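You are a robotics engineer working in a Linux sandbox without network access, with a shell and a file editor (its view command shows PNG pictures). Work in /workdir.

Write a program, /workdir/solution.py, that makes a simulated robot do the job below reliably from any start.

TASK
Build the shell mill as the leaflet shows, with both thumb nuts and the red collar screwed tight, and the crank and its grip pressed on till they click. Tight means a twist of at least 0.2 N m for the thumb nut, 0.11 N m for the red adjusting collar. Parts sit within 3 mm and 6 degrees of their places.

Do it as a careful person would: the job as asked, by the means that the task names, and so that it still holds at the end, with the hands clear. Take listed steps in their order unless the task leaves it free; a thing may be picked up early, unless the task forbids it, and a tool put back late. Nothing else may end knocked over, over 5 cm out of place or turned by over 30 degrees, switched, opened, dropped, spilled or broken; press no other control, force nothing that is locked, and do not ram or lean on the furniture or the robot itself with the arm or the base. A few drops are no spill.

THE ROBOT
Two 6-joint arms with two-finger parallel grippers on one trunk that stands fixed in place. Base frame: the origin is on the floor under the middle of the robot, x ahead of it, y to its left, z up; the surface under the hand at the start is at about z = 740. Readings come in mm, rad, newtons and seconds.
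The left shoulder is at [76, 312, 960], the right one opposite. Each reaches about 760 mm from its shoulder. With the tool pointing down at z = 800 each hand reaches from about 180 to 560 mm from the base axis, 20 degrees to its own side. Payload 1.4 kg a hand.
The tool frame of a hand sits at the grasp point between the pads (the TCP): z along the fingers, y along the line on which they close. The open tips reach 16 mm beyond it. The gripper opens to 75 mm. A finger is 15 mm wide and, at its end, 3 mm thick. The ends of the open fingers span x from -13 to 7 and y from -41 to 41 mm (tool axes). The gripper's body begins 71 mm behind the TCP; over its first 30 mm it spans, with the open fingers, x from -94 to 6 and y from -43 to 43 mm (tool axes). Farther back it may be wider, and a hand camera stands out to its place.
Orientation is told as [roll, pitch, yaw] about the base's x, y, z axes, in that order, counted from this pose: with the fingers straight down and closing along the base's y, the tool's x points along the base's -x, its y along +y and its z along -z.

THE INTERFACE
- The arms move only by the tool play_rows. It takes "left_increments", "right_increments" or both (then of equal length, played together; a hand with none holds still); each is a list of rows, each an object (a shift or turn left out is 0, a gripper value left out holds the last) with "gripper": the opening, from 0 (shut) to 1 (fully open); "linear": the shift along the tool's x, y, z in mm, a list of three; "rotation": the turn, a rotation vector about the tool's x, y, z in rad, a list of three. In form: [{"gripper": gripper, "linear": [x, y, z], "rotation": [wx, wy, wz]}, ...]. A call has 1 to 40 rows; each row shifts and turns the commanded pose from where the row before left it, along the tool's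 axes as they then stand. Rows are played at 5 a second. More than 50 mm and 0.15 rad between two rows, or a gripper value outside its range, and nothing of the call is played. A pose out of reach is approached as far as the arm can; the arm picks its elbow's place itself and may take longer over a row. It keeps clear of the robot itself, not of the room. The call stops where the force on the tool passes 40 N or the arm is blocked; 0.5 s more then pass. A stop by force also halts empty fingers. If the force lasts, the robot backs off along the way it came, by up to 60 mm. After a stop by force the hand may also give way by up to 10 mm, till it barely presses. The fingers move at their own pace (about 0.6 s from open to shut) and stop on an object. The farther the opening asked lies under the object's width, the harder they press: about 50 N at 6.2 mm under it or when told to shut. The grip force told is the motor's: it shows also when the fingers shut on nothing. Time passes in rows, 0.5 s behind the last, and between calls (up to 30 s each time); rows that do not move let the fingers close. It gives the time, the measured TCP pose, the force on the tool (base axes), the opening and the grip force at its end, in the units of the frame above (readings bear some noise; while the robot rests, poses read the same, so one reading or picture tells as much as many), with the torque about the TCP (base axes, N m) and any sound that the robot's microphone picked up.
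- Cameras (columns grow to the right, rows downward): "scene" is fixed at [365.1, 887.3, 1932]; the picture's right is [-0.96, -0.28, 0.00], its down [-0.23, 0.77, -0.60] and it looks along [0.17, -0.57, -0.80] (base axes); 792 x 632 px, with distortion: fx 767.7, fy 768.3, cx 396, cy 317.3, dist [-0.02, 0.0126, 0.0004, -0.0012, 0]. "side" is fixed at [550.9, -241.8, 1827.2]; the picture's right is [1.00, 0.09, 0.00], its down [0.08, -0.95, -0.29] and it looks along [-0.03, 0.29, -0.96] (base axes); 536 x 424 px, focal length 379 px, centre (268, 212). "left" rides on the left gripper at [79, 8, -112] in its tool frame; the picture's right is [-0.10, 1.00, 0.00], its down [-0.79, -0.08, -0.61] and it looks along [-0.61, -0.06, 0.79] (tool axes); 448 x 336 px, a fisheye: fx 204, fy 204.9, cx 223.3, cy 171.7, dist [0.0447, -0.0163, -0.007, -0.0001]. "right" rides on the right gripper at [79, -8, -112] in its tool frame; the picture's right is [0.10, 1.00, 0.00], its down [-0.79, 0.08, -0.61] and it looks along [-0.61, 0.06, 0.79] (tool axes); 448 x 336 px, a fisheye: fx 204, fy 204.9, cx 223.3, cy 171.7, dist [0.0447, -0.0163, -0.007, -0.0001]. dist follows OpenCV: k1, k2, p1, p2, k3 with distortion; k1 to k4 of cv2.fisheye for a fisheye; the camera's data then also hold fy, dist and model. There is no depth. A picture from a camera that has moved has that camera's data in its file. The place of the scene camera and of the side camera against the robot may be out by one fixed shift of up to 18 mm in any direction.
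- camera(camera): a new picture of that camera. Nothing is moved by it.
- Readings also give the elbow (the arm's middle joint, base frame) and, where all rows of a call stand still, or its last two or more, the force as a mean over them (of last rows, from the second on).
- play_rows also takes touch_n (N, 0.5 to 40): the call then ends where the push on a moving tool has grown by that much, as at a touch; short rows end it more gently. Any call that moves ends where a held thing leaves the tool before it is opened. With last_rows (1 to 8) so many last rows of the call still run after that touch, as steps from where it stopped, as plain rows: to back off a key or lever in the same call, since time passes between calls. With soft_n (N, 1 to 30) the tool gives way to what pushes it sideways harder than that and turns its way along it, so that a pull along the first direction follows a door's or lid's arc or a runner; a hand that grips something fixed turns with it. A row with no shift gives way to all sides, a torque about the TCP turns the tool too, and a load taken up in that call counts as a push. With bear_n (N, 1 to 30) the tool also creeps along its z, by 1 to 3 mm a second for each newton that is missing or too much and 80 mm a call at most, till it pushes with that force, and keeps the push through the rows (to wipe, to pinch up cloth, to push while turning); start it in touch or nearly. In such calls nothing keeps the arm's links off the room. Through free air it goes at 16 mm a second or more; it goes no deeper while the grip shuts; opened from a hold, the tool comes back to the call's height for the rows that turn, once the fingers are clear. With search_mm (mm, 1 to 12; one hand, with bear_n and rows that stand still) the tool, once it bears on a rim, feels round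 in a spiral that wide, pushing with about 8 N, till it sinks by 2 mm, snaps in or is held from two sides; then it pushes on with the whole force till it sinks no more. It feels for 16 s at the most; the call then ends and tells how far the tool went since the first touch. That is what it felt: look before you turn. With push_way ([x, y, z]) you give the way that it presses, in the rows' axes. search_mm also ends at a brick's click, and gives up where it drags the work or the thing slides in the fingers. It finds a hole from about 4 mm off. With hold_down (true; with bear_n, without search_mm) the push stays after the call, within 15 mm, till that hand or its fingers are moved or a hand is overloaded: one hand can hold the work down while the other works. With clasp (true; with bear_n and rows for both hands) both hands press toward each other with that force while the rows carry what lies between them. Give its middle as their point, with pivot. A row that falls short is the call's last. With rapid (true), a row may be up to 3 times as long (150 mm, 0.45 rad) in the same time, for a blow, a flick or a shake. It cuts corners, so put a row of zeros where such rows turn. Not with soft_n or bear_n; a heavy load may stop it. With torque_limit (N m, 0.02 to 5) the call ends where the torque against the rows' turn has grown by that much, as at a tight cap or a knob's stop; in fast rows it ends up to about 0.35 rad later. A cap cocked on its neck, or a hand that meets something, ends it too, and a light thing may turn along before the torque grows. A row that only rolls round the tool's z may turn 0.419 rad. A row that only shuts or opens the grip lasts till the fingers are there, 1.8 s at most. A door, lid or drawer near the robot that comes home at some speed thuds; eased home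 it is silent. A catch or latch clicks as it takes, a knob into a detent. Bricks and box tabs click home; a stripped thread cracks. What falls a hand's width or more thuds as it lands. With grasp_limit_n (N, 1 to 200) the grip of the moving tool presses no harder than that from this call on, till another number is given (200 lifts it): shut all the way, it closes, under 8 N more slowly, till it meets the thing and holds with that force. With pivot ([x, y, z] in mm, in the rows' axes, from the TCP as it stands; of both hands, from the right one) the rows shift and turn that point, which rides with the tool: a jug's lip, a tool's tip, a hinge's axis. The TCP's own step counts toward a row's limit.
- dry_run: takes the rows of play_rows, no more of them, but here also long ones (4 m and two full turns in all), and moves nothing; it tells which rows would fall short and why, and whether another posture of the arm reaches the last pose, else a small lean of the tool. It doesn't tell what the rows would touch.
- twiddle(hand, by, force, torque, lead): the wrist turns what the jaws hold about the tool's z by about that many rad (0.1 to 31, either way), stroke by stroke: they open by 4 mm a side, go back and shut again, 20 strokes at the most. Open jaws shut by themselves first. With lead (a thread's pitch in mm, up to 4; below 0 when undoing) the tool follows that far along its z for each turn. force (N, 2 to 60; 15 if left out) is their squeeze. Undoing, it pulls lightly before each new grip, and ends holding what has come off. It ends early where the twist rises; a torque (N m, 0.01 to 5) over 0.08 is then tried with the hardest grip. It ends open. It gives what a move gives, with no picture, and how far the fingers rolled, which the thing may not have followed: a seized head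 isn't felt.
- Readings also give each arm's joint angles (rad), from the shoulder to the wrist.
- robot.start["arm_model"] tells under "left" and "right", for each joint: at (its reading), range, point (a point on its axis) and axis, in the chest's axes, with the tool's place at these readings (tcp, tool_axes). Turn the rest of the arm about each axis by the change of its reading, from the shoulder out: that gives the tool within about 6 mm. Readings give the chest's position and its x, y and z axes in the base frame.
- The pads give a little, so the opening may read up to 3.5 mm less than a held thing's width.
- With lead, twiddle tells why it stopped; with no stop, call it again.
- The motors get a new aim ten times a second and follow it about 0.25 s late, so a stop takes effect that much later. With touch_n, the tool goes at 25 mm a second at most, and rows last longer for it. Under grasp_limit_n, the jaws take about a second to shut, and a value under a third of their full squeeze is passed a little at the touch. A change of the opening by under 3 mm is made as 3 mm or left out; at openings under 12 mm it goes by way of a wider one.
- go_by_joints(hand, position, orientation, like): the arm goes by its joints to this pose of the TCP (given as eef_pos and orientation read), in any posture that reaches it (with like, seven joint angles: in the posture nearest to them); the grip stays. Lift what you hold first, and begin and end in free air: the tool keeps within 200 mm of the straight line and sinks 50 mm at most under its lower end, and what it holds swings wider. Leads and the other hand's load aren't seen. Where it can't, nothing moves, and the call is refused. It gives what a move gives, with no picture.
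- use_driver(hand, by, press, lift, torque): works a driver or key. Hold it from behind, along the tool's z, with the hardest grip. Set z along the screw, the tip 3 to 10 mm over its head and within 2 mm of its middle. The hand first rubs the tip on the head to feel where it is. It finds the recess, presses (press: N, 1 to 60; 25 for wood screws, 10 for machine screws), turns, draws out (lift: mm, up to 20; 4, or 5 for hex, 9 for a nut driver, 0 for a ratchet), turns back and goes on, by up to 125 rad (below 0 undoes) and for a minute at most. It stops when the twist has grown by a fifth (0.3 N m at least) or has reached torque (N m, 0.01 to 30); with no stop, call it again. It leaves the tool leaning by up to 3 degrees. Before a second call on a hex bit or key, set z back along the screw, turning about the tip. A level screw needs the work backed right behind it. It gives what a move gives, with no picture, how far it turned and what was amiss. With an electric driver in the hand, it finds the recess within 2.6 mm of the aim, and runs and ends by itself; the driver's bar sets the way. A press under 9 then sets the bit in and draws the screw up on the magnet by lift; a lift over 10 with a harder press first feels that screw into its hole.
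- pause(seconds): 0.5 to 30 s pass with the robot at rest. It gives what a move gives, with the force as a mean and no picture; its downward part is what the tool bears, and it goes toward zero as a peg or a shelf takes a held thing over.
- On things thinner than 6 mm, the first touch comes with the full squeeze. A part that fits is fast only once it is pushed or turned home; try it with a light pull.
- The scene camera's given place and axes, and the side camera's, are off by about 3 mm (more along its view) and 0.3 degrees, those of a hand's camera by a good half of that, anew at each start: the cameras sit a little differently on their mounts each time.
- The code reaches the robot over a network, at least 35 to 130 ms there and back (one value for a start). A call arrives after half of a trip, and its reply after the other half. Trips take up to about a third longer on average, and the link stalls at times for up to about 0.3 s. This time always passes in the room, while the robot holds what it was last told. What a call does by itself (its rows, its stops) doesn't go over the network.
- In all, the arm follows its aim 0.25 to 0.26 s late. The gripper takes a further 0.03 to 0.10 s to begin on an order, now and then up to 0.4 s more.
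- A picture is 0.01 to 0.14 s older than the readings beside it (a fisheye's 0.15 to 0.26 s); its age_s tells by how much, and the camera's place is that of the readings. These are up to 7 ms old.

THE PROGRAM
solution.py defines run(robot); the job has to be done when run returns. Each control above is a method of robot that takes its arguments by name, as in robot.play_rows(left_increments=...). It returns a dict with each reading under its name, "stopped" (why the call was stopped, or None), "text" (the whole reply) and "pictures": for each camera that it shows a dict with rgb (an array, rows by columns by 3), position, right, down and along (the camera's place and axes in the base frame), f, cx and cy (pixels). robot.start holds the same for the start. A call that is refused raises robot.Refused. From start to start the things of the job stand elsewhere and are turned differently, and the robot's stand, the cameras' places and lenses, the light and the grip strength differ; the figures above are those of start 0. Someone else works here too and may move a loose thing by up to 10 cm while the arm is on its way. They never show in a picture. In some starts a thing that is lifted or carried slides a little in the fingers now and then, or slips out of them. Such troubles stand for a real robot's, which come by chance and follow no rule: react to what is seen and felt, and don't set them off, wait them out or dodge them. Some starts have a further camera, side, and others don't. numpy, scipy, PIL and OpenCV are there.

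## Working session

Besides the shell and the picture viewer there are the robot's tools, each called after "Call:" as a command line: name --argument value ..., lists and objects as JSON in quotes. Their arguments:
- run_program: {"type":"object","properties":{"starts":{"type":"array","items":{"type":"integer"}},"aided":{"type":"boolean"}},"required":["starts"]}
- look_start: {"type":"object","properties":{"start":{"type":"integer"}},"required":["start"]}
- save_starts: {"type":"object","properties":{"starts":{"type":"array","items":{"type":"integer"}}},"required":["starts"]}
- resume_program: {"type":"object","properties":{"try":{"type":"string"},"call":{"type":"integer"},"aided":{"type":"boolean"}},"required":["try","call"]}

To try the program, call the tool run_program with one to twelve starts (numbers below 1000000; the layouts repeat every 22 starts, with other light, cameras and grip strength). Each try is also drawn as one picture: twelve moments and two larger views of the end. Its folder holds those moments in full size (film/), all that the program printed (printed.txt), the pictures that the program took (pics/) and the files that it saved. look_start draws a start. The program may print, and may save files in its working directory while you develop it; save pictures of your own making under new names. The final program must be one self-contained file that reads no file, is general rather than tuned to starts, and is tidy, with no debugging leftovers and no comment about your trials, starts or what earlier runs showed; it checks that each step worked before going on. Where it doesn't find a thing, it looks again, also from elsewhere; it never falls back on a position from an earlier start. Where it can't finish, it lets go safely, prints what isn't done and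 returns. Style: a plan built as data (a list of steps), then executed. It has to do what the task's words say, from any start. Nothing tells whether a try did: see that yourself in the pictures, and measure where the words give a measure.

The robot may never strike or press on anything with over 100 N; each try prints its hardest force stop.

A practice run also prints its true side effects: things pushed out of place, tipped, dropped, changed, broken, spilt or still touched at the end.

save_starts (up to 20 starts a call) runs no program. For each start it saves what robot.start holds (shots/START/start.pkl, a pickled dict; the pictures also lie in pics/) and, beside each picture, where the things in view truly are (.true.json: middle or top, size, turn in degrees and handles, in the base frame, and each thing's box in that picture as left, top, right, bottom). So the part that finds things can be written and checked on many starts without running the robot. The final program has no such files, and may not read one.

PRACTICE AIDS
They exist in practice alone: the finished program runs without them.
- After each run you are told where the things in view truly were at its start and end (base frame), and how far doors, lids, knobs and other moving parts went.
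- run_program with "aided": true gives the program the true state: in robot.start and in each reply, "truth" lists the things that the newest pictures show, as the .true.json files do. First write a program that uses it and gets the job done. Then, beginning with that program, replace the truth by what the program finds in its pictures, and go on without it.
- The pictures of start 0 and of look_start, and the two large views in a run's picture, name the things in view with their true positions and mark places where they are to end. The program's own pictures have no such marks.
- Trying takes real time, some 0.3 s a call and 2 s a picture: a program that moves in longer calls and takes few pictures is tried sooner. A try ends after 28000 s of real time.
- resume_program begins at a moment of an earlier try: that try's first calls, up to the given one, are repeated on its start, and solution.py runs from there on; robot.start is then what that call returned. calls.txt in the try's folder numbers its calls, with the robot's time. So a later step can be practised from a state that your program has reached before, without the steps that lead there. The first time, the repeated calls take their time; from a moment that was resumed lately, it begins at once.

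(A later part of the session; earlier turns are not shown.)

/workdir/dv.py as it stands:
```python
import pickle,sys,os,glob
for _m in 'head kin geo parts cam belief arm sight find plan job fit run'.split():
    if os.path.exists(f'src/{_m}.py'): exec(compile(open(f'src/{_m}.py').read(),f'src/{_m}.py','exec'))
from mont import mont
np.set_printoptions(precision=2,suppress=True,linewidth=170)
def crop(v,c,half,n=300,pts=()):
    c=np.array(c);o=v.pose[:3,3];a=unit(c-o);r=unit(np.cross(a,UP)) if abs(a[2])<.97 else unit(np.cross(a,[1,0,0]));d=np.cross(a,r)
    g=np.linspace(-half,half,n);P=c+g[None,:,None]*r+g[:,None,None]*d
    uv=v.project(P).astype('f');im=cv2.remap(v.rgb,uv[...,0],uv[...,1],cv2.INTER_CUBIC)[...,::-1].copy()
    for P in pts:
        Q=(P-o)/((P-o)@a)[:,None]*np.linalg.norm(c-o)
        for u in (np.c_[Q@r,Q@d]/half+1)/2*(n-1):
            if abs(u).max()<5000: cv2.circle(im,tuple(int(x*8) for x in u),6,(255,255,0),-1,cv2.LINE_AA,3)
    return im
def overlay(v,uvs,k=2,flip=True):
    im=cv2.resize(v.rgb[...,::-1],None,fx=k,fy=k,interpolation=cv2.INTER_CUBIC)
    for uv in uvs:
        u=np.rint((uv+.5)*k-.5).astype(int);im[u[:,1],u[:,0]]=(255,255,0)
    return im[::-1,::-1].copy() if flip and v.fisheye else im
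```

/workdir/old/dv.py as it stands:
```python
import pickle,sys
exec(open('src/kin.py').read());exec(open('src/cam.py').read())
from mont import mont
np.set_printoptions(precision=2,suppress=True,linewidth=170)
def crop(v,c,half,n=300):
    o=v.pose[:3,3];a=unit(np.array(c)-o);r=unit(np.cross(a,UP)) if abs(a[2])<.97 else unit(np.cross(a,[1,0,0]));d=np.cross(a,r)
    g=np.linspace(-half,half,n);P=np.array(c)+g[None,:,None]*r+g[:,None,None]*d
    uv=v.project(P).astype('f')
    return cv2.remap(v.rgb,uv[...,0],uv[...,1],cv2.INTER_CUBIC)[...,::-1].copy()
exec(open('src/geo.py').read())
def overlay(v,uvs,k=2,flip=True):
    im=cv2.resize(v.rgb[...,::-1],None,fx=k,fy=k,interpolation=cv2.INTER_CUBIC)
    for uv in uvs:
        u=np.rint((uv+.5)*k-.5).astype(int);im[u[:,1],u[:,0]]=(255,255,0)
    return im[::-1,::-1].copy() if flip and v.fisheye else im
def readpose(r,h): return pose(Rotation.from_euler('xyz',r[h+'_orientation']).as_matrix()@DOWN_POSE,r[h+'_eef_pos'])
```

Call:
run_program --starts '[0,1,2,3,16,20]' --aided true

```text
start 0: the program ran to its end; ended at 263 s after 171 calls; force stops 0; side effects: none; picture: runs/027_start0/film.png
truly, at the start (base frame, mm): meal drawer middle [550.0, -130.0, 771.0], turned -90.0 degrees; brass foot bush middle [332.0, -1.0, 759.0], turned -8.0 degrees; mill spindle middle [580.0, 195.0, 822.0], turned -90.0 degrees; orange sweeper middle [342.0, -148.0, 755.0], turned 129.0 degrees; cone burr middle [452.0, 273.0, 761.0], turned 81.0 degrees; feed worm middle [347.0, -246.0, 761.0], turned 78.0 degrees; burr housing middle [590.0, 310.0, 765.0], turned -90.0 degrees; ring burr middle [415.0, -260.0, 762.0], turned -90.0 degrees; green hopper middle [549.0, -320.0, 769.0], turned -5.0 degrees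; finger guard middle [465.0, 354.0, 756.0], turned 121.0 degrees; mill bridge middle [619.0, 468.0, 759.0], turned -82.0 degrees; white top bush middle [543.0, 197.0, 760.0], turned 46.0 degrees; burr brush middle [540.0, 420.0, 794.0], turned -90.0 degrees; thumb nut middle [386.0, 66.0, 756.0], turned 133.0 degrees; thumb nut middle [351.0, 212.0, 756.0], turned 139.0 degrees; red adjusting collar middle [363.0, 410.0, 760.0], turned -59.0 degrees
truly, at the end (base frame, mm): meal drawer middle [534.0, 49.0, 779.0], turned -90.0 degrees; brass foot bush middle [332.0, -1.0, 759.0], turned -8.0 degrees; mill spindle middle [580.0, 195.0, 822.0], turned -90.0 degrees; orange sweeper middle [342.0, -148.0, 755.0], turned 129.0 degrees; cone burr middle [452.0, 273.0, 761.0], turned 81.0 degrees; feed worm middle [347.0, -246.0, 761.0], turned 78.0 degrees; burr housing middle [590.0, 310.0, 765.0], turned -90.0 degrees; ring burr middle [415.0, -260.0, 762.0], turned -90.0 degrees; green hopper middle [549.0, -320.0, 769.0], turned -5.0 degrees; finger guard middle [465.0, 354.0, 756.0], turned 121.0 degrees; mill bridge middle [619.0, 468.0, 759.0], turned -82.0 degrees; white top bush middle [543.0, 197.0, 760.0], turned 46.0 degrees; burr brush middle [540.0, 420.0, 794.0], turned -90.0 degrees; thumb nut middle [337.0, 308.0, 756.0], turned 157.0 degrees; thumb nut middle [351.0, 212.0, 756.0], turned 139.0 degrees; red adjusting collar middle [363.0, 410.0, 760.0], turned -59.0 degrees

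start 1: the program ran to its end; ended at 172 s after 93 calls; force stops 0; side effects: none; picture: runs/027_start1/film.png
truly, at the start (base frame, mm): meal drawer middle [500.0, -80.0, 771.0], turned -90.0 degrees; brass foot bush middle [260.0, 210.0, 750.0], turned 3.0 degrees; mill spindle middle [530.0, 245.0, 822.0], turned -90.0 degrees; orange sweeper middle [311.0, -51.0, 755.0], turned -160.0 degrees; cone burr middle [386.0, 299.0, 761.0], turned -59.0 degrees; feed worm middle [623.0, -152.0, 751.0], turned 105.0 degrees; burr housing middle [586.0, 401.0, 765.0], turned -85.0 degrees; ring burr middle [295.0, -114.0, 762.0], turned 98.0 degrees; green hopper middle [573.0, -299.0, 769.0], turned -102.0 degrees; finger guard middle [434.0, 420.0, 756.0], turned 177.0 degrees; mill bridge middle [299.0, 459.0, 759.0], turned -99.0 degrees; white top bush middle [628.0, 76.0, 751.0], turned 170.0 degrees; burr brush middle [490.0, 470.0, 794.0], turned -90.0 degrees; thumb nut middle [260.0, 62.0, 749.0], turned -157.0 degrees; thumb nut middle [359.0, 197.0, 756.0], turned 83.0 degrees; red adjusting collar middle [298.0, 329.0, 760.0], turned -67.0 degrees
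truly, at the end (base frame, mm): meal drawer middle [500.0, -80.0, 771.0], turned -90.0 degrees; brass foot bush middle [260.0, 210.0, 750.0], turned 3.0 degrees; mill spindle middle [530.0, 245.0, 822.0], turned -90.0 degrees; orange sweeper middle [311.0, -51.0, 755.0], turned -160.0 degrees; cone burr middle [386.0, 299.0, 761.0], turned -59.0 degrees; feed worm middle [623.0, -152.0, 751.0], turned 105.0 degrees; burr housing middle [586.0, 401.0, 765.0], turned -85.0 degrees; ring burr middle [295.0, -114.0, 762.0], turned 98.0 degrees; green hopper middle [573.0, -299.0, 769.0], turned -102.0 degrees; finger guard middle [434.0, 420.0, 756.0], turned 177.0 degrees; mill bridge middle [299.0, 459.0, 759.0], turned -99.0 degrees; white top bush middle [628.0, 76.0, 751.0], turned 170.0 degrees; burr brush middle [490.0, 470.0, 794.0], turned -90.0 degrees; thumb nut middle [259.0, 62.0, 749.0], turned -157.0 degrees; thumb nut middle [359.0, 197.0, 756.0], turned 83.0 degrees; red adjusting collar middle [298.0, 329.0, 760.0], turned -67.0 degrees

start 2: the program ran to its end; ended at 359 s after 214 calls; force stops 1, the hardest at 40 N; side effects: none; picture: runs/027_start2/film.png
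truly, at the start (base frame, mm): meal drawer middle [626.0, -214.0, 771.0], turned 1.0 degrees; brass foot bush middle [437.0, -92.0, 759.0], turned 62.0 degrees; mill spindle middle [580.0, 95.0, 822.0], turned -90.0 degrees; orange sweeper middle [326.0, -206.0, 755.0], turned -23.0 degrees; cone burr middle [370.0, 160.0, 761.0], turned 105.0 degrees; feed worm middle [375.0, -460.0, 761.0], turned -72.0 degrees; burr housing middle [424.0, 349.0, 765.0], turned -26.0 degrees; ring burr middle [471.0, -437.0, 762.0], turned -160.0 degrees; green hopper middle [656.0, -415.0, 766.0], turned -5.0 degrees; finger guard middle [625.0, 366.0, 756.0], turned 135.0 degrees; mill bridge middle [573.0, 164.0, 759.0], turned 22.0 degrees; white top bush middle [413.0, 2.0, 760.0], turned -150.0 degrees; burr brush middle [540.0, 320.0, 794.0], turned -90.0 degrees; thumb nut middle [677.0, -61.0, 747.0], turned 81.0 degrees; thumb nut middle [334.0, 9.0, 756.0], turned -54.0 degrees; red adjusting collar middle [341.0, 242.0, 760.0], turned -33.0 degrees
truly, at the end (base frame, mm): meal drawer middle [534.0, -50.0, 779.0], turned -90.0 degrees; brass foot bush middle [459.0, 216.0, 759.0], turned 87.0 degrees; mill spindle middle [580.0, 95.0, 822.0], turned -90.0 degrees; orange sweeper middle [326.0, -206.0, 755.0], turned -23.0 degrees; cone burr middle [370.0, 160.0, 761.0], turned 105.0 degrees; feed worm middle [375.0, -460.0, 761.0], turned -72.0 degrees; burr housing middle [424.0, 349.0, 765.0], turned -26.0 degrees; ring burr middle [471.0, -437.0, 762.0], turned -160.0 degrees; green hopper middle [657.0, -415.0, 766.0], turned -5.0 degrees; finger guard middle [625.0, 366.0, 756.0], turned 135.0 degrees; mill bridge middle [573.0, 164.0, 759.0], turned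 22.0 degrees; white top bush middle [372.0, -300.0, 760.0], turned 173.0 degrees; burr brush middle [540.0, 320.0, 794.0], turned -90.0 degrees; thumb nut middle [677.0, -61.0, 747.0], turned 81.0 degrees; thumb nut middle [334.0, 9.0, 756.0], turned -54.0 degrees; red adjusting collar middle [341.0, 242.0, 760.0], turned -33.0 degrees

start 3: the program ran to its end; ended at 318 s after 195 calls; force stops 0; side effects: none; picture: runs/027_start3/film.png
truly, at the start (base frame, mm): meal drawer middle [597.0, -183.0, 771.0], turned 144.0 degrees; brass foot bush middle [681.0, -45.0, 750.0], turned 58.0 degrees; mill spindle middle [580.0, 145.0, 822.0], turned -90.0 degrees; orange sweeper middle [333.0, -221.0, 755.0], turned 150.0 degrees; cone burr middle [371.0, 216.0, 761.0], turned -115.0 degrees; feed worm middle [472.0, -288.0, 761.0], turned 113.0 degrees; burr housing middle [578.0, 252.0, 765.0], turned 82.0 degrees; ring burr middle [375.0, -310.0, 762.0], turned 4.0 degrees; green hopper middle [590.0, -359.0, 769.0], turned 136.0 degrees; finger guard middle [332.0, 318.0, 756.0], turned -29.0 degrees; mill bridge middle [485.0, 262.0, 759.0], turned 92.0 degrees; white top bush middle [513.0, 160.0, 760.0], turned 6.0 degrees; burr brush middle [540.0, 370.0, 794.0], turned -90.0 degrees; thumb nut middle [394.0, -66.0, 756.0], turned -89.0 degrees; thumb nut middle [311.0, 4.0, 749.0], turned 18.0 degrees; red adjusting collar middle [467.0, 424.0, 760.0], turned 8.0 degrees
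truly, at the end (base frame, mm): meal drawer middle [533.0, -1.0, 779.0], turned -91.0 degrees; brass foot bush middle [681.0, -45.0, 750.0], turned 58.0 degrees; mill spindle middle [580.0, 145.0, 822.0], turned -90.0 degrees; orange sweeper middle [333.0, -221.0, 755.0], turned 150.0 degrees; cone burr middle [371.0, 216.0, 761.0], turned -115.0 degrees; feed worm middle [472.0, -288.0, 761.0], turned 113.0 degrees; burr housing middle [578.0, 252.0, 765.0], turned 82.0 degrees; ring burr middle [375.0, -310.0, 762.0], turned 4.0 degrees; green hopper middle [590.0, -359.0, 769.0], turned 136.0 degrees; finger guard middle [332.0, 318.0, 756.0], turned -29.0 degrees; mill bridge middle [485.0, 262.0, 759.0], turned 92.0 degrees; white top bush middle [513.0, 160.0, 760.0], turned 6.0 degrees; burr brush middle [540.0, 370.0, 794.0], turned -90.0 degrees; thumb nut middle [388.0, -113.0, 756.0], turned -91.0 degrees; thumb nut middle [311.0, 4.0, 749.0], turned 18.0 degrees; red adjusting collar middle [467.0, 424.0, 760.0], turned 8.0 degrees

start 16: the program ran to its end; ended at 227 s after 113 calls; force stops 0; side effects: none; picture: runs/027_start16/film.png
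truly, at the start (base frame, mm): meal drawer middle [575.0, -224.0, 771.0], turned -4.0 degrees; brass foot bush middle [567.0, 89.0, 759.0], turned 43.0 degrees; mill spindle middle [530.0, 95.0, 822.0], turned -90.0 degrees; orange sweeper middle [301.0, -322.0, 755.0], turned 94.0 degrees; cone burr middle [460.0, 197.0, 761.0], turned -138.0 degrees; feed worm middle [437.0, -346.0, 761.0], turned -136.0 degrees; burr housing middle [540.0, 210.0, 765.0], turned -90.0 degrees; ring burr middle [305.0, -425.0, 762.0], turned -174.0 degrees; green hopper middle [544.0, -407.0, 769.0], turned 135.0 degrees; finger guard middle [329.0, 234.0, 756.0], turned 10.0 degrees; mill bridge middle [429.0, 386.0, 759.0], turned -18.0 degrees; white top bush middle [467.0, 95.0, 760.0], turned 59.0 degrees; burr brush middle [490.0, 320.0, 794.0], turned -90.0 degrees; thumb nut middle [368.0, 23.0, 756.0], turned 54.0 degrees; thumb nut middle [256.0, 10.0, 753.0], turned -86.0 degrees; red adjusting collar middle [571.0, 323.0, 760.0], turned 41.0 degrees
truly, at the end (base frame, mm): meal drawer middle [575.0, -224.0, 771.0], turned -4.0 degrees; brass foot bush middle [567.0, 89.0, 759.0], turned 43.0 degrees; mill spindle middle [530.0, 95.0, 822.0], turned -90.0 degrees; orange sweeper middle [301.0, -322.0, 755.0], turned 94.0 degrees; cone burr middle [460.0, 197.0, 761.0], turned -138.0 degrees; feed worm middle [437.0, -346.0, 761.0], turned -136.0 degrees; burr housing middle [540.0, 210.0, 765.0], turned -90.0 degrees; ring burr middle [305.0, -425.0, 762.0], turned -174.0 degrees; green hopper middle [544.0, -407.0, 769.0], turned 135.0 degrees; finger guard middle [329.0, 234.0, 756.0], turned 10.0 degrees; mill bridge middle [429.0, 386.0, 759.0], turned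 -18.0 degrees; white top bush middle [467.0, 95.0, 760.0], turned 59.0 degrees; burr brush middle [490.0, 320.0, 794.0], turned -90.0 degrees; thumb nut middle [291.0, -171.0, 756.0], turned 26.0 degrees; thumb nut middle [256.0, 10.0, 753.0], turned -86.0 degrees; red adjusting collar middle [571.0, 323.0, 760.0], turned 41.0 degrees

start 20: the program ran to its end; ended at 216 s after 113 calls; force stops 0; side effects: none; picture: runs/027_start20/film.png
truly, at the start (base frame, mm): meal drawer middle [306.0, -372.0, 771.0], turned -3.0 degrees; brass foot bush middle [491.0, 202.0, 759.0], turned 28.0 degrees; mill spindle middle [530.0, 195.0, 822.0], turned -90.0 degrees; orange sweeper middle [286.0, -273.0, 755.0], turned -110.0 degrees; cone burr middle [310.0, 355.0, 761.0], turned -89.0 degrees; feed worm middle [554.0, -76.0, 761.0], turned -7.0 degrees; burr housing middle [540.0, 310.0, 765.0], turned -90.0 degrees; ring burr middle [361.0, -208.0, 762.0], turned 102.0 degrees; green hopper middle [495.0, -328.0, 769.0], turned -162.0 degrees; finger guard middle [541.0, 502.0, 754.0], turned -30.0 degrees; mill bridge middle [455.0, 310.0, 759.0], turned -90.0 degrees; white top bush middle [585.0, 208.0, 760.0], turned 100.0 degrees; burr brush middle [490.0, 420.0, 794.0], turned -90.0 degrees; thumb nut middle [367.0, 48.0, 756.0], turned 111.0 degrees; thumb nut middle [261.0, 25.0, 749.0], turned -30.0 degrees; red adjusting collar middle [354.0, 292.0, 760.0], turned 178.0 degrees
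truly, at the end (base frame, mm): meal drawer middle [306.0, -372.0, 771.0], turned -3.0 degrees; brass foot bush middle [491.0, 202.0, 759.0], turned 28.0 degrees; mill spindle middle [530.0, 195.0, 822.0], turned -90.0 degrees; orange sweeper middle [286.0, -273.0, 755.0], turned -110.0 degrees; cone burr middle [310.0, 355.0, 761.0], turned -89.0 degrees; feed worm middle [554.0, -76.0, 761.0], turned -7.0 degrees; burr housing middle [540.0, 310.0, 765.0], turned -90.0 degrees; ring burr middle [361.0, -208.0, 762.0], turned 102.0 degrees; green hopper middle [495.0, -328.0, 769.0], turned -162.0 degrees; finger guard middle [541.0, 502.0, 754.0], turned -30.0 degrees; mill bridge middle [455.0, 310.0, 759.0], turned -90.0 degrees; white top bush middle [585.0, 208.0, 760.0], turned 100.0 degrees; burr brush middle [490.0, 420.0, 794.0], turned -90.0 degrees; thumb nut middle [469.0, -210.0, 756.0], turned 53.0 degrees; thumb nut middle [260.0, 25.0, 749.0], turned -30.0 degrees; red adjusting collar middle [354.0, 292.0, 760.0], turned 178.0 degrees
```

```bash
cd /workdir; for s in 0 2; do echo == $s; awk '/CHECKPOINT b/,/CHECKPOINT 0/' runs/027_start$s/log.txt | tr -s ' ' | cut -c1-210; done; for s in 1 3 16 20; do echo == $s;  awk '/CHECKPOINT b/,/CHECKPOINT 0/' runs/027_start$s/log.txt | grep -v "tw 0\|tw 1.6\|free\|shut" | sed 's/Kdq.*W/W/' | tr -s ' ' | cut -c1-170; done
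```

```text
== 0
[45] CHECKPOINT b t 66.1 cpu 20
[52] free Kdq [-0.41 1.18 -0.45 -0.19 -0.11 -0.06] tau [ 0.15 -0.05 -1.12 -0.69 -0.2 0.09] W [-0.08 0.04 -0.06 -3.2 -2.4 1.5 ] d [-1.97 -1.34 -2.17] [-0.4 0.5 -0.1] 36.0 0.0
[53] shut Kdq [-0.29 1.21 -0.48 -0.13 0.03 -0.01] tau [-0.25 0.35 -0.8 -0.46 -0.02 0.02] W [ 0.06 -0.05 0.01 -3.6 -1.9 2. ] d [-1.79 0.42 -1.83] [0.1 0.6 0.5] 21.3 50.2
[54] tw 0.4 Kdq [-0.41 0.06 -0.02 -0.05 0.22 0.26] tau [-0.58 0.05 -0. -0.02 0.22 0.18] W [-0.07 -0.01 0.23 -0.5 0.5 0.2 ] d [ 0.1 -0.19 0.39] [-0. 0. -0.2] 21.3 50.0
[55] tw 0.8 Kdq [-0.83 0.61 0.11 -0.11 0.36 0.47] tau [-1.22 0.62 0.52 0.03 0.33 0.43] W [-0.42 0.18 0.35 -0.3 1.9 1.8 ] d [ 0.21 -0.65 0.16] [ 0. -0.1 -0.4] 21.3 50.1
[56] tw 1.2 Kdq [-1.26 0.4 -0.45 -0.01 0.54 0.62] tau [-0.57 -0.06 -0.16 -0.27 0.07 0.7 ] W [-0.51 0.03 0.5 -0.1 0.1 0.6 ] d [ 0.51 -1.32 0.15] [ 0.2 -0.1 -1.2] 21.3 50.2
[57] tw 1.6 Kdq [-1.77 0.2 -0.4 -0.08 0.66 0.71] tau [-1.74 -0.88 -0.99 -0.61 0.27 0.79] W [-0.67 -0.24 0.51 -2.6 1.2 -0.9 ] d [ 1.31 -2.56 0.29] [ 0.5 -0.4 -2.5] 21.7 50.2
[58] tw 0 Kdq [-0.2 -0.05 -0.48 -0.09 -0.2 -0.08] tau [-0.19 1.25 1.3 0.77 0.21 -0.19] W [ 0.32 -0.09 0.09 1.1 1. 1.5 ] d [ 0.78 -0.99 0.39] [-0.2 -0.3 -0.4] 21.3 50.2
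[59] miss [-0.54 -0.85 33.98]
[65] free Kdq [-0.33 1.41 0.45 -0.2 -0.1 0. ] tau [-0.41 1.19 0.45 0.12 0.17 -0.05] W [-0.08 0.02 -0.03 -1.4 0.1 3. ] d [-1.71 -0.03 -0.19] [-0.1 0.4 0.1] 36.4 0.0
[66] shut Kdq [-0.37 1.41 0.5 -0.18 -0.15 0.01] tau [ 0.13 0.51 1.09 0.43 -0.16 0.05] W [-0.24 0.18 -0.01 2.8 1.6 0.5 ] d [-0.78 -0.37 -0. ] [-0.2 0.2 -0. ] 21.3 50.1
[67] tw 0.4 Kdq [-0.29 0.02 -0.28 0. 0.2 0.26] tau [ 0.16 0.75 0.93 0.49 -0.06 0.32] W [-0.09 -0.11 0.23 1.7 0.2 0.9 ] d [ 0.32 -0.3 0.08] [-0. -0.1 -0.2] 21.3 50.0
[68] tw 0.8 Kdq [-0.7 0.43 -0.79 0.09 0.35 0.47] tau [-0.87 0.07 0.44 0.28 0.28 0.4 ] W [-0.12 -0.15 0.4 0.7 1.6 -0.5 ] d [ 0.42 -0.74 0.01] [-0.1 0. -0.4] 21.3 49.6
[69] tw 1.2 Kdq [-1.01 0.56 -0.71 0.07 0.57 0.57] tau [-1.39 0.33 0.27 0.19 0.38 0.49] W [-0.24 -0.28 0.43 -0.9 1.7 0.4 ] d [ 0.42 -1.39 -0.24] [ 0.2 0.5 -1.4] 21.3 49.9
[70] tw 1.6 Kdq [-1.24 0.62 -0.91 0.1 0.68 0.58] tau [-1.68 1.04 -0.3 -0.05 0.58 0.62] W [-0.16 -0.57 0.54 -4.7 -0.4 2.8 ] d [ 1.18 -2.42 -0.38] [ 0.2 1. -3.1] 21.7 49.8
[71] tw 0 Kdq [ 0.06 0.6 -0.6 0.07 -0.16 -0.1 ] tau [ 0.01 0.64 -0.03 -0.1 0.14 -0.13] W [ 0.07 0.09 -0.03 -1.4 -0.9 2. ] d [-0.13 0.58 0.26] [ 0.1 -0. -0.2] 21.3 50.1
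[72] F 20 Kdq [ 0.06 0.48 0.1 0.1 -0.01 0.01] tau [ 0.16 0.56 0.48 0.32 0.01 -0. ] W [ 0.16 -0.12 -0.03 0.3 -0.1 0.7 ] d [-0. -0.11 0.1 ] [-0. -0.1 0.1] 21.3 50.6
[73] F 30 Kdq [ 0.1 0.75 -0.01 0.11 -0.01 0.05] tau [-0.23 0.84 -0.11 -0.06 0.2 0.06] W [ 0.07 -0.13 0.09 -2.4 -1.3 2.4 ] d [-0. -0.11 -0.2 ] [-0. -0. 0.] 21.3 50.1
[74] F 36 Kdq [ 0.24 0.25 -0.13 0.15 0.01 0.07] tau [0.1 0.56 0.27 0.19 0.01 0.05] W [ 0.09 -0.15 0. -0.4 -0.5 1. ] d [-0.14 -0.32 -0.1 ] [-0.1 -0.1 0.2] 21.3 50.1
[75] STOPPED stopped in row 8 (right hand): the arm was blocked; the commanded pose is now the measured one
[76] F 42 Kdq [0. 0. 0. 0. 0. 0.] tau [ 0.18 1.13 -1.27 -0.67 0.25 -0.08] W [ 0.2 -0.15 0.03 -6.3 -4.8 4.7 ] d [-2.11 -0.49 -4.45] [ 0. -0.2 0.4] 21.3 50.1
[77] TEXT right hand out of reach, approached as far as the arm can: row 1 (row 1: the arm can't take that pose from this posture; short by 0.0 mm and 0.07 rad)
[77] **k)
 ~~~~~^^^^^^^^^^
 File "solution.py", line 891, in play
 raise Setback(halt)
<run_path>.Setback: right hand out of reach, approached as far as the arm can: row 1 (row 1: the arm can't take that pose from this posture; short by 0.0 mm and 0.07 rad)

[79] CHECKPOINT 0 t 130.3 cpu 20
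== 2
[58] CHECKPOINT b t 114.9 cpu 27
[64] free Kdq [ 0.09 1.08 -0.13 -0.05 0.06 -0.04] tau [-0.24 0.22 -0.69 -0.38 0.04 -0.01] W [ 0.01 -0.03 -0.02 -3. -0.6 1.7 ] d [0.68 0.18 0.53] [ 0.1 -0.1 0. ] 36.1 0.0
[65] shut Kdq [-0.04 1.01 -0.07 -0.07 0.04 -0.04] tau [-0.01 0.82 -0.27 -0.27 -0.14 0.04] W [-0.11 0.06 -0.06 -2.6 -0.9 3.3 ] d [0.62 0.04 0.22] [ 0. -0.1 -0. ] 21.3 50.8
[66] tw 0.4 Kdq [-0.29 0.03 -0.35 0.05 0.24 0.25] tau [-0.43 -0.06 -0.26 -0.08 0.1 0.17] W [-0.07 -0.15 0.16 -1.1 0.2 0. ] d [ 0.23 -0.41 0.1 ] [ 0. -0.1 -0.2] 21.3 51.1
[67] tw 0.8 Kdq [-0.73 0.07 -0.55 0.13 0.42 0.42] tau [-0.13 -0.42 -0.95 -0.42 0.05 0.45] W [-0.07 -0.19 0.44 -2.1 -1.6 -0.2 ] d [ 0.28 -0.59 -0.01] [ 0.1 -0. -0.5] 21.3 51.2
[68] tw 1.2 Kdq [-1.11 -0.09 -0.34 0.06 0.62 0.52] tau [-1.2 0.17 0.79 0.33 0.52 0.49] W [-0.21 0.11 0.6 1.9 2.2 -0.3 ] d [ 0.56 -0.81 0.37] [ 0.6 -0.1 -1.5] 21.6 51.8
[69] tw 1.6 Kdq [-1.5 0.24 -0.42 0.1 0.82 0.58] tau [-1.47 -0.38 -1.16 -0.64 0.33 0.63] W [-0.41 -0.13 0.53 -3.8 0.7 0.6 ] d [ 0.88 -1.12 0.15] [ 1.1 0.1 -2.7] 21.6 50.6
[70] tw 0 Kdq [ 0.06 -0.44 -0.25 0.06 -0.09 -0.1 ] tau [-0.18 0.23 0.72 0.46 0.13 -0.13] W [ 0.13 -0.11 -0.03 1.5 1.1 -0.6 ] d [0.13 0.05 0.07] [ 0.3 -0.3 -0.1] 21.3 50.8
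[71] miss [-1.06 -0.53 32.12]
[77] free Kdq [ 0.34 0.96 -0.07 -0.04 0. -0.08] tau [ 0.7 0.84 1.2 0.51 -0.19 -0.04] W [ 0.01 0.17 -0.06 2.8 -0.4 1.2 ] d [-1.25 -0.79 -1.51] [ 0. 0.3 -0. ] 36.4 0.0
[78] shut Kdq [ 0.31 0.93 -0.12 -0.01 -0.02 -0.08] tau [ 0.38 0.97 0.58 0.09 0.03 -0.08] W [-0.02 0.22 0.02 0.4 -0.8 2.7 ] d [-0.72 -0.92 -1.56] [-0. 0.1 -0.1] 21.6 50.6
[79] tw 0.4 Kdq [-0.25 -0.03 -0.33 0.04 0.19 0.24] tau [ 0.15 -0.02 -0.09 0.03 0.02 0.29] W [ 0.06 -0.14 0.28 -0.2 -1.1 -0.2 ] d [ 0.6 -0.39 0.15] [-0.1 -0. -0.3] 21.6 50.8
[80] tw 0.8 Kdq [-0.4 -0.02 -0.18 0.1 0.33 0.44] tau [-0.18 0.18 0.46 0.37 0.05 0.46] W [-0.02 -0.23 0.39 1. -0.1 -0.5 ] d [ 0.76 -0.74 0.05] [-0.1 -0. -0.4] 21.6 50.6
[81] tw 1.2 Kdq [-0.84 -0.04 -0.33 0.13 0.51 0.62] tau [-0.71 0.24 0.62 0.5 0.13 0.63] W [-0.13 -0.34 0.51 1.1 0.9 -0.7 ] d [ 1.08 -1.48 -0.16] [-0.1 0.2 -1.1] 21.6 51.0
[82] tw 1.6 Kdq [-1.19 -0.3 0.07 0.14 0.65 0.67] tau [-0.67 0.42 -0.14 0.25 0.14 0.85] W [-0.12 -0.79 0.58 -2.3 -0.7 0.3 ] d [ 1.34 -2.23 -0.39] [ 0. 0.8 -2.3] 21.6 51.1
[83] tw 0 Kdq [ 0.02 -0.31 -0.02 0.14 -0.13 -0.09] tau [ 0.45 0.13 -0.5 -0.29 -0.07 -0.08] W [ 0.05 -0.05 -0.09 -1.8 -1.6 1.1 ] d [ 0.57 -0.19 -0.04] [-0.1 -0.1 -0.1] 21.6 51.5
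[84] F 20 Kdq [ 0.07 0.46 -0.21 0.17 0.02 -0.01] tau [ 0.31 0.72 0.5 0.39 -0.07 0.23] W [ 0.07 -0.35 0.05 -0.1 -0.9 1. ] d [-0.02 -0.23 0.02] [-0. -0.1 -0. ] 21.6 50.8
[85] F 30 Kdq [ 0.26 0.6 0.32 0.04 -0.01 0.06] tau [-0.91 -0.23 -1.26 -0.59 0.26 0.01] W [-0.09 -0.31 -0.03 -4.6 0.4 0.7 ] d [ 0.2 -0.24 0. ] [-0.3 0.3 0.3] 21.6 51.5
[86] STOPPED stopped in row 7 (right hand): the force on the tool passed its limit at 40 N (the readings are from after the stop); the commanded pose is now the measured one
[87] F 36 Kdq [0. 0. 0. 0. 0. 0.] tau [0.35 1.06 0.69 0.39 0.05 0.15] W [ 0.14 -0.22 0.07 0. -1. 2. ] d [-0.02 -1.14 -1.13] [-0.4 0.2 -0. ] 21.6 51.2
[88] STOPPED stopped in row 8 (right hand): the arm was blocked; the commanded pose is now the measured one
[89] F 42 Kdq [0. 0. 0. 0. 0. 0.] tau [-0.11 0.9 -0.22 -0.12 0.27 0.02] W [ 0.13 -0.24 0.03 -3. -1. 2.9 ] d [-0.69 -2.48 -4.38] [-0.6 -0.1 -0.5] 21.6 50.8
[90] miss [-9.32 -7.89 17.91]
[91] CHECKPOINT 0 t 167.4 cpu 28
== 1
[58] CHECKPOINT b t 117.0 cpu 26
[68] tw 1.2 W [-0.31 0.1 0.49 -0.7 -1.3 0.5 ] d [ 1.32 -1.32 0.4 ] [ 0.7 -0.2 -1.9] 21.4 56.1
[71] miss [-0.01 -0.54 33.42]
[81] tw 1.2 W [-0.11 -0.16 0.56 -1. -0.8 1.5 ] d [ 0.69 -1.07 0.2 ] [ 0.2 0.5 -1.5] 21.4 55.9
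[84] F 20 W [ 0.15 -0.16 0.03 -2.6 -1.8 0.5 ] d [ 0.1 -0.05 0.11] [-0.1 0.1 -0. ] 21.4 56.5
[85] F 30 W [ 0.14 -0.19 0.04 -0.7 -0.9 1.5 ] d [-0.18 0.18 -0.01] [-0. 0.1 0.1] 21.4 55.7
[86] F 36 W [ 0.14 -0.2 0.03 1. -1. 0.8 ] d [-0.08 0.15 -0.12] [ 0.1 -0.1 0.1] 21.4 56.4
[87] STOPPED stopped in row 8 (right hand): the arm was blocked; the commanded pose is now the measured one
[88] F 42 W [ 0.22 -0.25 0.11 -6.5 -5.8 4.7 ] d [-2.24 -1.04 -1.74] [ 0.3 -0.1 0.1] 21.4 56.2
[89] miss [-7.82 -6.26 17.07]
[90] CHECKPOINT 0 t 167.4 cpu 26
== 3
[52] CHECKPOINT b t 108.4 cpu 27
[62] tw 1.2 W [-0.13 0.12 0.67 -2.6 -1.2 1.8 ] d [ 0.48 -1.92 0.33] [ 0.3 -0. -1.4] 21.6 56.3
[65] miss [-2.37 -0.32 33.94]
[75] tw 1.2 W [-0.22 -0.28 0.51 -1.2 2.9 -0.4 ] d [ 0.26 -0.76 0.2 ] [ 0.2 0.5 -1.1] 21.6 55.7
[78] F 20 W [-0.03 -0.1 0. 1.9 0.7 2.2 ] d [-0.02 -0.06 -0.1 ] [-0. -0. -0.] 21.3 56.4
[79] F 30 W [0.16 0.04 0.07 2.3 0.9 0.3 ] d [-0.16 0.26 0.15] [-0.1 0.1 0.2] 21.3 56.1
[80] F 36 W [ 0.01 -0.17 0.05 -0.9 -0.9 1.8 ] d [-0.56 0.64 -0.49] [ 0.2 -0.3 0.3] 21.3 56.5
[81] STOPPED stopped in row 8 (right hand): the arm was blocked; the commanded pose is now the measured one
[82] F 42 W [ 0.07 -0.23 0.09 -8.3 -3.4 5.8 ] d [-2.85 0.83 -1.74] [ 0.3 -0.1 0.8] 21.3 56.2
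[83] miss [-9.8 -2.4 16.08]
[84] CHECKPOINT 0 t 155.4 cpu 27
== 16
[59] CHECKPOINT b t 137.4 cpu 37
[69] tw 1.2 W [-0.2 0.17 0.6 -0.2 1.1 1.7 ] d [ 0.16 -1.44 0.06] [ 0.6 -0.1 -1.7] 21.4 59.0
[72] miss [-1.74 -1.32 32.04]
[82] tw 1.2 W [-0.11 -0.37 0.53 -3.5 -0.8 -0.1 ] d [ 0.59 -1.7 -0.2 ] [-0.1 0.5 -1.3] 21.4 58.8
[85] F 20 W [0.01 0.16 0.02 3.7 0.5 2.8 ] d [-0.04 -0.02 -0.2 ] [-0. 0. 0.] 21.4 59.2
[86] F 30 W [ 0.14 -0.21 0.2 -0.2 -3.8 1.5 ] d [-0.05 0.31 -0.17] [-0.1 0.1 0. ] 21.4 59.3
[87] F 36 W [ 0.11 -0.18 0.08 0. -0.8 0.3 ] d [-0.17 0.4 -0.24] [ 0. -0.1 0.3] 21.4 59.0
[88] F 42 W [ 0.03 -0.31 0.13 -3.7 -1.6 2. ] d [ 0.55 -0.76 -0.43] [-0.5 0.3 -0.1] 21.4 58.7
[89] miss [ 0.61 -0.41 33.6 ]
[90] CHECKPOINT 0 t 189.8 cpu 38
== 20
[57] CHECKPOINT b t 127.3 cpu 27
[68] tw 1.2 W [-0.3 0. 0.56 -0.4 1.6 -1.2 ] d [ 0.52 -0.63 0.02] [ 0.6 -0.1 -1.3] 21.4 59.5
[71] miss [-0.48 -0.03 33.23]
[81] tw 1.2 W [-0.24 -0.18 0.49 -0.1 2. 0. ] d [ 0.84 -1.07 -0.09] [ 0.1 0.4 -1.5] 21.4 59.4
[84] F 20 W [ 0.17 -0.2 0.04 -2.2 -2. 2.2 ] d [-0.05 -0.01 -0.31] [-0. 0. 0.] 21.4 60.0
[85] F 30 W [ 0.05 -0.23 -0.01 0.1 -0.7 0.2 ] d [-0.13 0.21 -0.22] [-0. 0.1 0.1] 21.4 59.7
[86] F 36 W [ 0.19 -0.19 0.06 -2.1 -0.5 -1.1 ] d [-0.17 0.11 -0.36] [ 0.2 -0.3 0.2] 21.4 60.2
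[87] STOPPED stopped in row 8 (right hand): the arm was blocked; the commanded pose is now the measured one
[88] F 42 W [ 0.2 -0.18 0.03 -3.4 -2.9 2.9 ] d [-0.9 -0.65 -1.27] [-0. -0.4 0.3] 21.4 60.2
[89] miss [-7.86 -7.36 21.56]
[90] CHECKPOINT 0 t 179.1 cpu 28
```

```bash
cd /workdir && for s in 0 3; do echo == $s; grep found runs/027_start$s/log.txt | cut -c1-260;  awk '/CHECKPOINT 0/,0' runs/027_start$s/log.txt | tr -s ' ' | grep -v "grasp miss\|hover" | cut -c1-150; done; for s in 1 16 20; do echo == $s; grep found runs/027_start$s/log.txt | cut -c1-260; tail -9 runs/027_start$s/log.txt | grep "line\|Setback" | cut -c1-150; done; grep "seated\|move\|gate" runs/027_start2/log.txt
```

```text
== 0
[45] found drawer:0.52 foot:0.72 sweeper:0.48 cone:0.65 worm:0.70 housing:0.75 ring:0.50 hopper:0.65 guard:0.72 bridge:0.64 top:0.64 collar:0.81 crank:0.64(t2) grip:0.51 left nut:0.83 right nut:0.72
[85] found left nut:0.77
[79] CHECKPOINT 0 t 130.3 cpu 20
[81] confirm left nut 0.0
[85] found left nut:0.77
[87] confirm left nut 0.68
[87] route left nut cost 4.0 n 1 checked 2
[87] move left (0, 0, 9.5) from [-174. 105. 7.] h-23 p-0 to [-216. 259. 0.] h-0 p-0 short 0.0 cpu 0.5
[94] gap 25.2 27.6 49.4
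[96] track 0.73 slid 0.5 0.3
[98] track 0.62 slid 0.2 0.1
[106] confirm drawer 0.45
[106] route drawer cost 5.0 n 1 checked 2
[106] move right (-54, 0, 24) from [ -3. -180. 22.] h0 p50 to [-74. 0. 11.] h-0 p50 short 0.0 cpu 0.2
[113] gap 20.6 22 50.0
[115] track 0.13 slid 0.0 0.0
[115] track 0.49 slid 6.2 1.3 WIDE
[120] track 0.45 slid 2.2 1.2
[120] track 0.45 slid 0.3 0.3 WIDE
[123] track 0.52 slid 0.6 0.5
[123] gate miss [-3.22 -2.05 -1.99] [-0.47 0.25 0.06]
[127] track 0.46 slid 0.1 0.2
[127] gate miss [-5.6 0.45 -0.44] [-0.24 0.01 -0.19]
[128] sink [-5.09 -1.25 -1.89] [-0.75 0.4 0.21]
[129] bore [-4.83 -0.74 -0.83]
[130] sink [-4.87 -1.09 -2.25] [-0.61 0.35 0.51]
[134] track 0.46 slid 0.0 0.1
[134] gate miss [-4.9 1.83 0.45] [ 0.17 0.06 -0.05]
[135] sink [-4.83 -0.76 -2.89] [-0.23 0.45 0.57]
[136] bore [-5.3 -0.4 -1.35]
[137] sink [-4.58 -1.48 -1.98] [-0.93 0.54 0.6 ]
[141] track 0.46 slid 0.1 0.1
[141] gate miss [-5.01 -0.08 0.51] [-0.21 -0.06 -0.17]
[142] sink [0.27 0.17 0.5 ] [-0.16 0.04 -0.11]
[144] sink [0.33 0.37 1.33] [ 0.16 -0.13 -0.17]
[144] lowered [-73.17 0.37 12.33] short 0.0
[150] confirm drawer 0.38
[150] route drawer cost 5.1 n 1 checked 2
[150] move left (-54, 0, 24) from [-70. -0. 30.] h1 p50 to [-18. 0. 7.] h-0 p50 short 0.0 cpu 0.2
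[159] gap 20.6 22 49.8
[163] sink [-11.3 1.26 -1.81] [0.74 1.53 0.05]
[164] bore [-12.04 0.36 -0.24]
[165] sink [-11.33 1.34 -1.53] [0.83 1.63 0.06]
[166] bore [-11.63 0.39 -0.65]
[167] sink [-10.97 0.73 -1.4 ] [0.72 1.41 0.04]
[171] seated [-18.92 -0.83 7.61] [ 0.15 0.89 -0.03] 0.65
[171] CHECKPOINT end t 262.1 cpu 26
== 3
[45] found drawer:0.53 foot:0.53 sweeper:0.59 cone:0.65 worm:0.62 housing:0.74 ring:0.53 hopper:0.68 guard:0.68 bridge:0.65 top:0.68 collar:0.68 crank:0.60 grip:0.69 left nut:0.75 right nut:0.69(t17)
[52] found right nut:0.62(t19)
[84] CHECKPOINT 0 t 155.4 cpu 27
[87] confirm left nut 0.82
[87] route left nut cost 4.0 n 1 checked 2
[87] move right (0, 0, 9.5) from [-162. -66. 7.] h32 p5 to [-166. -111. 0.] h30 p5 short 0.0 cpu 0.7
[94] gap 26.1 27.6 56.2
[96] track 0.68 slid 0.7 0.2
[98] track 0.70 slid 0.1 0.1
[105] confirm drawer 0.49
[105] route drawer cost 11.3 n 2 checked 3
[105] move right (5, -39.5, 27) from [ 42. -184. 22.] h52 p15 to [-135. -201. 0.] h90 p15 short 0.0 cpu 0.3
[114] gap 4.2 5 55.7
[116] track 0.32 slid 2.1 1.4
[116] track 0.57 slid 1.9 0.0 WIDE
[118] track 0.59 slid 0.1 0.1
[125] confirm drawer 0.39
[125] route drawer cost 5.1 n 1 checked 2
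[125] move left (-54, 0, 24) from [-132. -200. 22.] h-91 p50 to [-73. 0. 11.] h-1 p50 short 0.0 cpu 0.2
[133] gap 20.7 22 56.2
[135] track 0.33 slid 1.3 0.5
[139] track 0.51 slid 0.4 0.4
[142] track 0.49 slid 0.2 0.4
[142] gate miss [-5.39 0.81 -1.6 ] [0.51 0.51 0.19]
[146] track 0.47 slid 0.1 0.2
[146] gate miss [-2.86 -0.21 0.3 ] [ 0.21 -0.12 -0.03]
[147] sink [-5.98 3.36 -2.03] [0.52 0.34 0.19]
[148] bore [-6.41 2.83 -1.36]
[149] sink [-6.25 3.19 -2.29] [0.64 0.45 0.21]
[153] track 0.52 slid 0.4 0.2
[153] gate miss [-3.25 1.08 -0.53] [ 0.17 -0.46 0.17]
[154] sink [-5.97 4.24 -2.01] [0.56 0.3 0.36]
[155] bore [-6.31 3.21 -1.46]
[156] sink [-5.89 3.56 -2.38] [0.51 0.53 0.32]
[160] track 0.52 slid 0.4 0.4
[160] gate miss [-4.74 1.48 -2.69] [ 0.19 -0.15 0.29]
[164] track 0.51 slid 0.3 0.1
[164] gate miss [-3.54 -1.17 -0.36] [-0.1 -0.37 0.18]
[165] sink [-6.38 3.3 -2.75] [0.79 0.69 0.2 ]
[166] bore [-6.24 2.32 -1.87]
[167] sink [ 0.69 -0.03 0.53] [-0.11 0.23 0.15]
[169] sink [ 0.54 0.08 -0.21] [ 0.1 -0.11 0.17]
[169] lowered [-72.96 0.09 10.79] short 0.0
[175] confirm drawer 0.47
[175] route drawer cost 5.0 n 1 checked 2
[175] move left (-54, 0, 24) from [-70. -1. 30.] h-1 p50 to [-18. 0. 7.] h-1 p50 short 0.0 cpu 0.2
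[183] gap 20.7 22 55.4
[187] sink [-10.28 2.78 -1.08] [ 1.05 1.4 -0.26]
[188] bore [-11.04 1.69 -0.06]
[189] sink [-10.27 2.76 -1.19] [ 1.11 1.44 -0.37]
[190] bore [-10.55 1.7 0.09]
[191] sink [-10.3 2.41 -1.4 ] [ 1.08 1.55 -0.35]
[195] seated [-19.14 -0.97 6.95] [ 0.17 1.84 -1.05] 0.57
[195] CHECKPOINT end t 316.8 cpu 33
== 1
[45] found drawer:0.50 foot:0.66(t4) sweeper:0.58 cone:0.71 worm:0.53(t96) housing:0.79 ring:0.56 hopper:0.64 guard:0.77 bridge:0.70 top:0.62 collar:0.82 crank:0.67 grip:0.53 left nut:0.81 right nut:0.68(t17)
[58] found worm:0.36(t87) right nut:0.58(t19)
  File "solution.py", line 2366, in fm
  File "solution.py", line 1708, in first_move
    raise Setback(f"no grasp brings the {self.body.name} to its place")
<run_path>.Setback: no grasp brings the drawer to its place
== 16
[45] found drawer:0.46 foot:0.56 sweeper:0.50 cone:0.62 worm:0.58 housing:0.66 ring:0.49 hopper:0.59 guard:0.68 bridge:0.66 top:0.68 collar:0.80(t2) crank:0.68 grip:0.37(t52) left nut:0.78 right nut:0.29(t90)
[59] found grip:0.28(t81) right nut:0.31(t90)
  File "solution.py", line 2366, in fm
  File "solution.py", line 1708, in first_move
    raise Setback(f"no grasp brings the {self.body.name} to its place")
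<run_path>.Setback: no grasp brings the drawer to its place
== 20
[45] found drawer:0.51 foot:0.64 sweeper:0.57 cone:0.75 worm:0.71 housing:0.78 ring:0.47 hopper:0.69 guard:0.67(t12) bridge:0.73 top:0.67 collar:0.88 crank:0.72 grip:0.54 left nut:0.73 right nut:0.71(t19)
[57] found guard:0.64(t14) right nut:0.59(t19)
  File "solution.py", line 2366, in fm
  File "solution.py", line 1708, in first_move
    raise Setback(f"no grasp brings the {self.body.name} to its place")
<run_path>.Setback: no grasp brings the drawer to its place
[100]   move left (0, 0, 16.3) from [-184.   17.   10.] h-45 p5 to [-96. 268.   0.] h-10 p5 short 0.0 cpu 0.7
[119]   move right (0, 0, 19.7) from [-142.   52.   12.] h37 p10 to [-184. -250.    0.] h0 p10 short 0.0 cpu 0.7
[139]   move right (-35, 26, 35) from [  72. -164.   22.] h0 p25 to [   5. -191.    0.] h-60 p25 short 0.0 cpu 0.3
[157]   move right (-54, 0, 24) from [   3. -190.   22.] h30 p50 to [-74.   0.  11.] h-0 p50 short 0.0 cpu 0.2
[175]   gate miss [-4.01  0.56  1.13] [ 0.24 -1.06  0.28]
[182]   gate miss [ 0.4  -2.18  1.84] [ 1.11 -1.92 -0.91]
[186]   gate miss [-5.5  -0.27  1.38] [ 0.22  0.34 -0.44]
[195]   move right (-54, 0, 24) from [-72.   0.  30.] h-1 p50 to [-18.   0.   7.] h-0 p50 short 0.0 cpu 0.2
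[214]   seated [-18.77   0.19   7.04] [-0.04  1.37 -0.07] 0.62
```

```bash
cd /workdir && cat sh.py | head -30; python3 sh.py 027_start3 145,146,152,153,193,194 75 480 1 "(490,0,775)"
```

```text
# sh.py run calls(a-b,c) [half] [n] [overlay] [focus]
from dv import *
import json
def rundir(r): return sorted(glob.glob(f'runs/{r}*'))[-1]
def views(r):
    d=rundir(r);R=pickle.load(open(d+'/rec.pkl','rb'));F=[f for f in sorted(glob.glob(d+'/pics/*.png'),key=lambda f:int(os.path.basename(f).split('_')[0])) if not os.path.basename(f).startswith('000')]
    return list(zip(R,F[len(F)-len(R):]))
def getv(rec,f):
    J=json.load(open(f[:-3]+'json'));J['rgb']=cv2.imread(f)[...,::-1];v=View(rec['name'],J);v.pose=rec['pose']
    v.hands=[x for t,g in rec['tools'].values() for x in[(PALM.shape,t)]+[(FINGER.shape,t@pose(np.diag([1,s,1]),[0,s*g/2,0])) for s in(-1,1)]];return v
def shape(n): return MILL.shape if n=='base' else KINDS[n.split()[-1]].shape
if __name__=='__main__':
    a=sys.argv[1:]+[None]*5;half=float(a[2] or 35);n=int(a[3] or 220);ov=int(a[4] or 1);ims=[];lb=[]
    rg=[[int(x) for x in p.split('-')] for p in a[1].split(',')]
    for rec,f in views(a[0]):
        if not any(r[0]<=rec['call']<=r[-1] for r in rg): continue
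        v=getv(rec,f);T=rec['things'];fo=a[5] or rec['focus']
        if half==0: ims.append(v.rgb[::-1,::-1,::-1].copy());lb.append(f"{rec['call']}{rec['name'][0]}");continue
        c=apply(T[fo],shape(fo).middle) if fo in T else apply(T['base'],eval(fo))
        for o in ([0,1] if ov==2 else [ov]):
            pts=[Sight(v,shape(k),p,v.hands+[(shape(j),q) for j,q in T.items() if j!=k]).points for k,p in T.items() if norm(apply(p,shape(k).middle)-c)<150] if o else []
            ims.append(crop(v,c,half,n,pts));lb.append(f"{rec['call']}{rec['name'][0]}")
    if os.path.exists('v/a.jpg'): os.remove('v/a.jpg')
    mont(ims,'v/a.jpg',1800//ims[0].shape[1],1,lb)
```

```bash
cd /workdir && python3 sh.py 027_start3 145,146,152,153,194,195 70 500 1 "(-60,0,25)"
```

```text
(no output)
```

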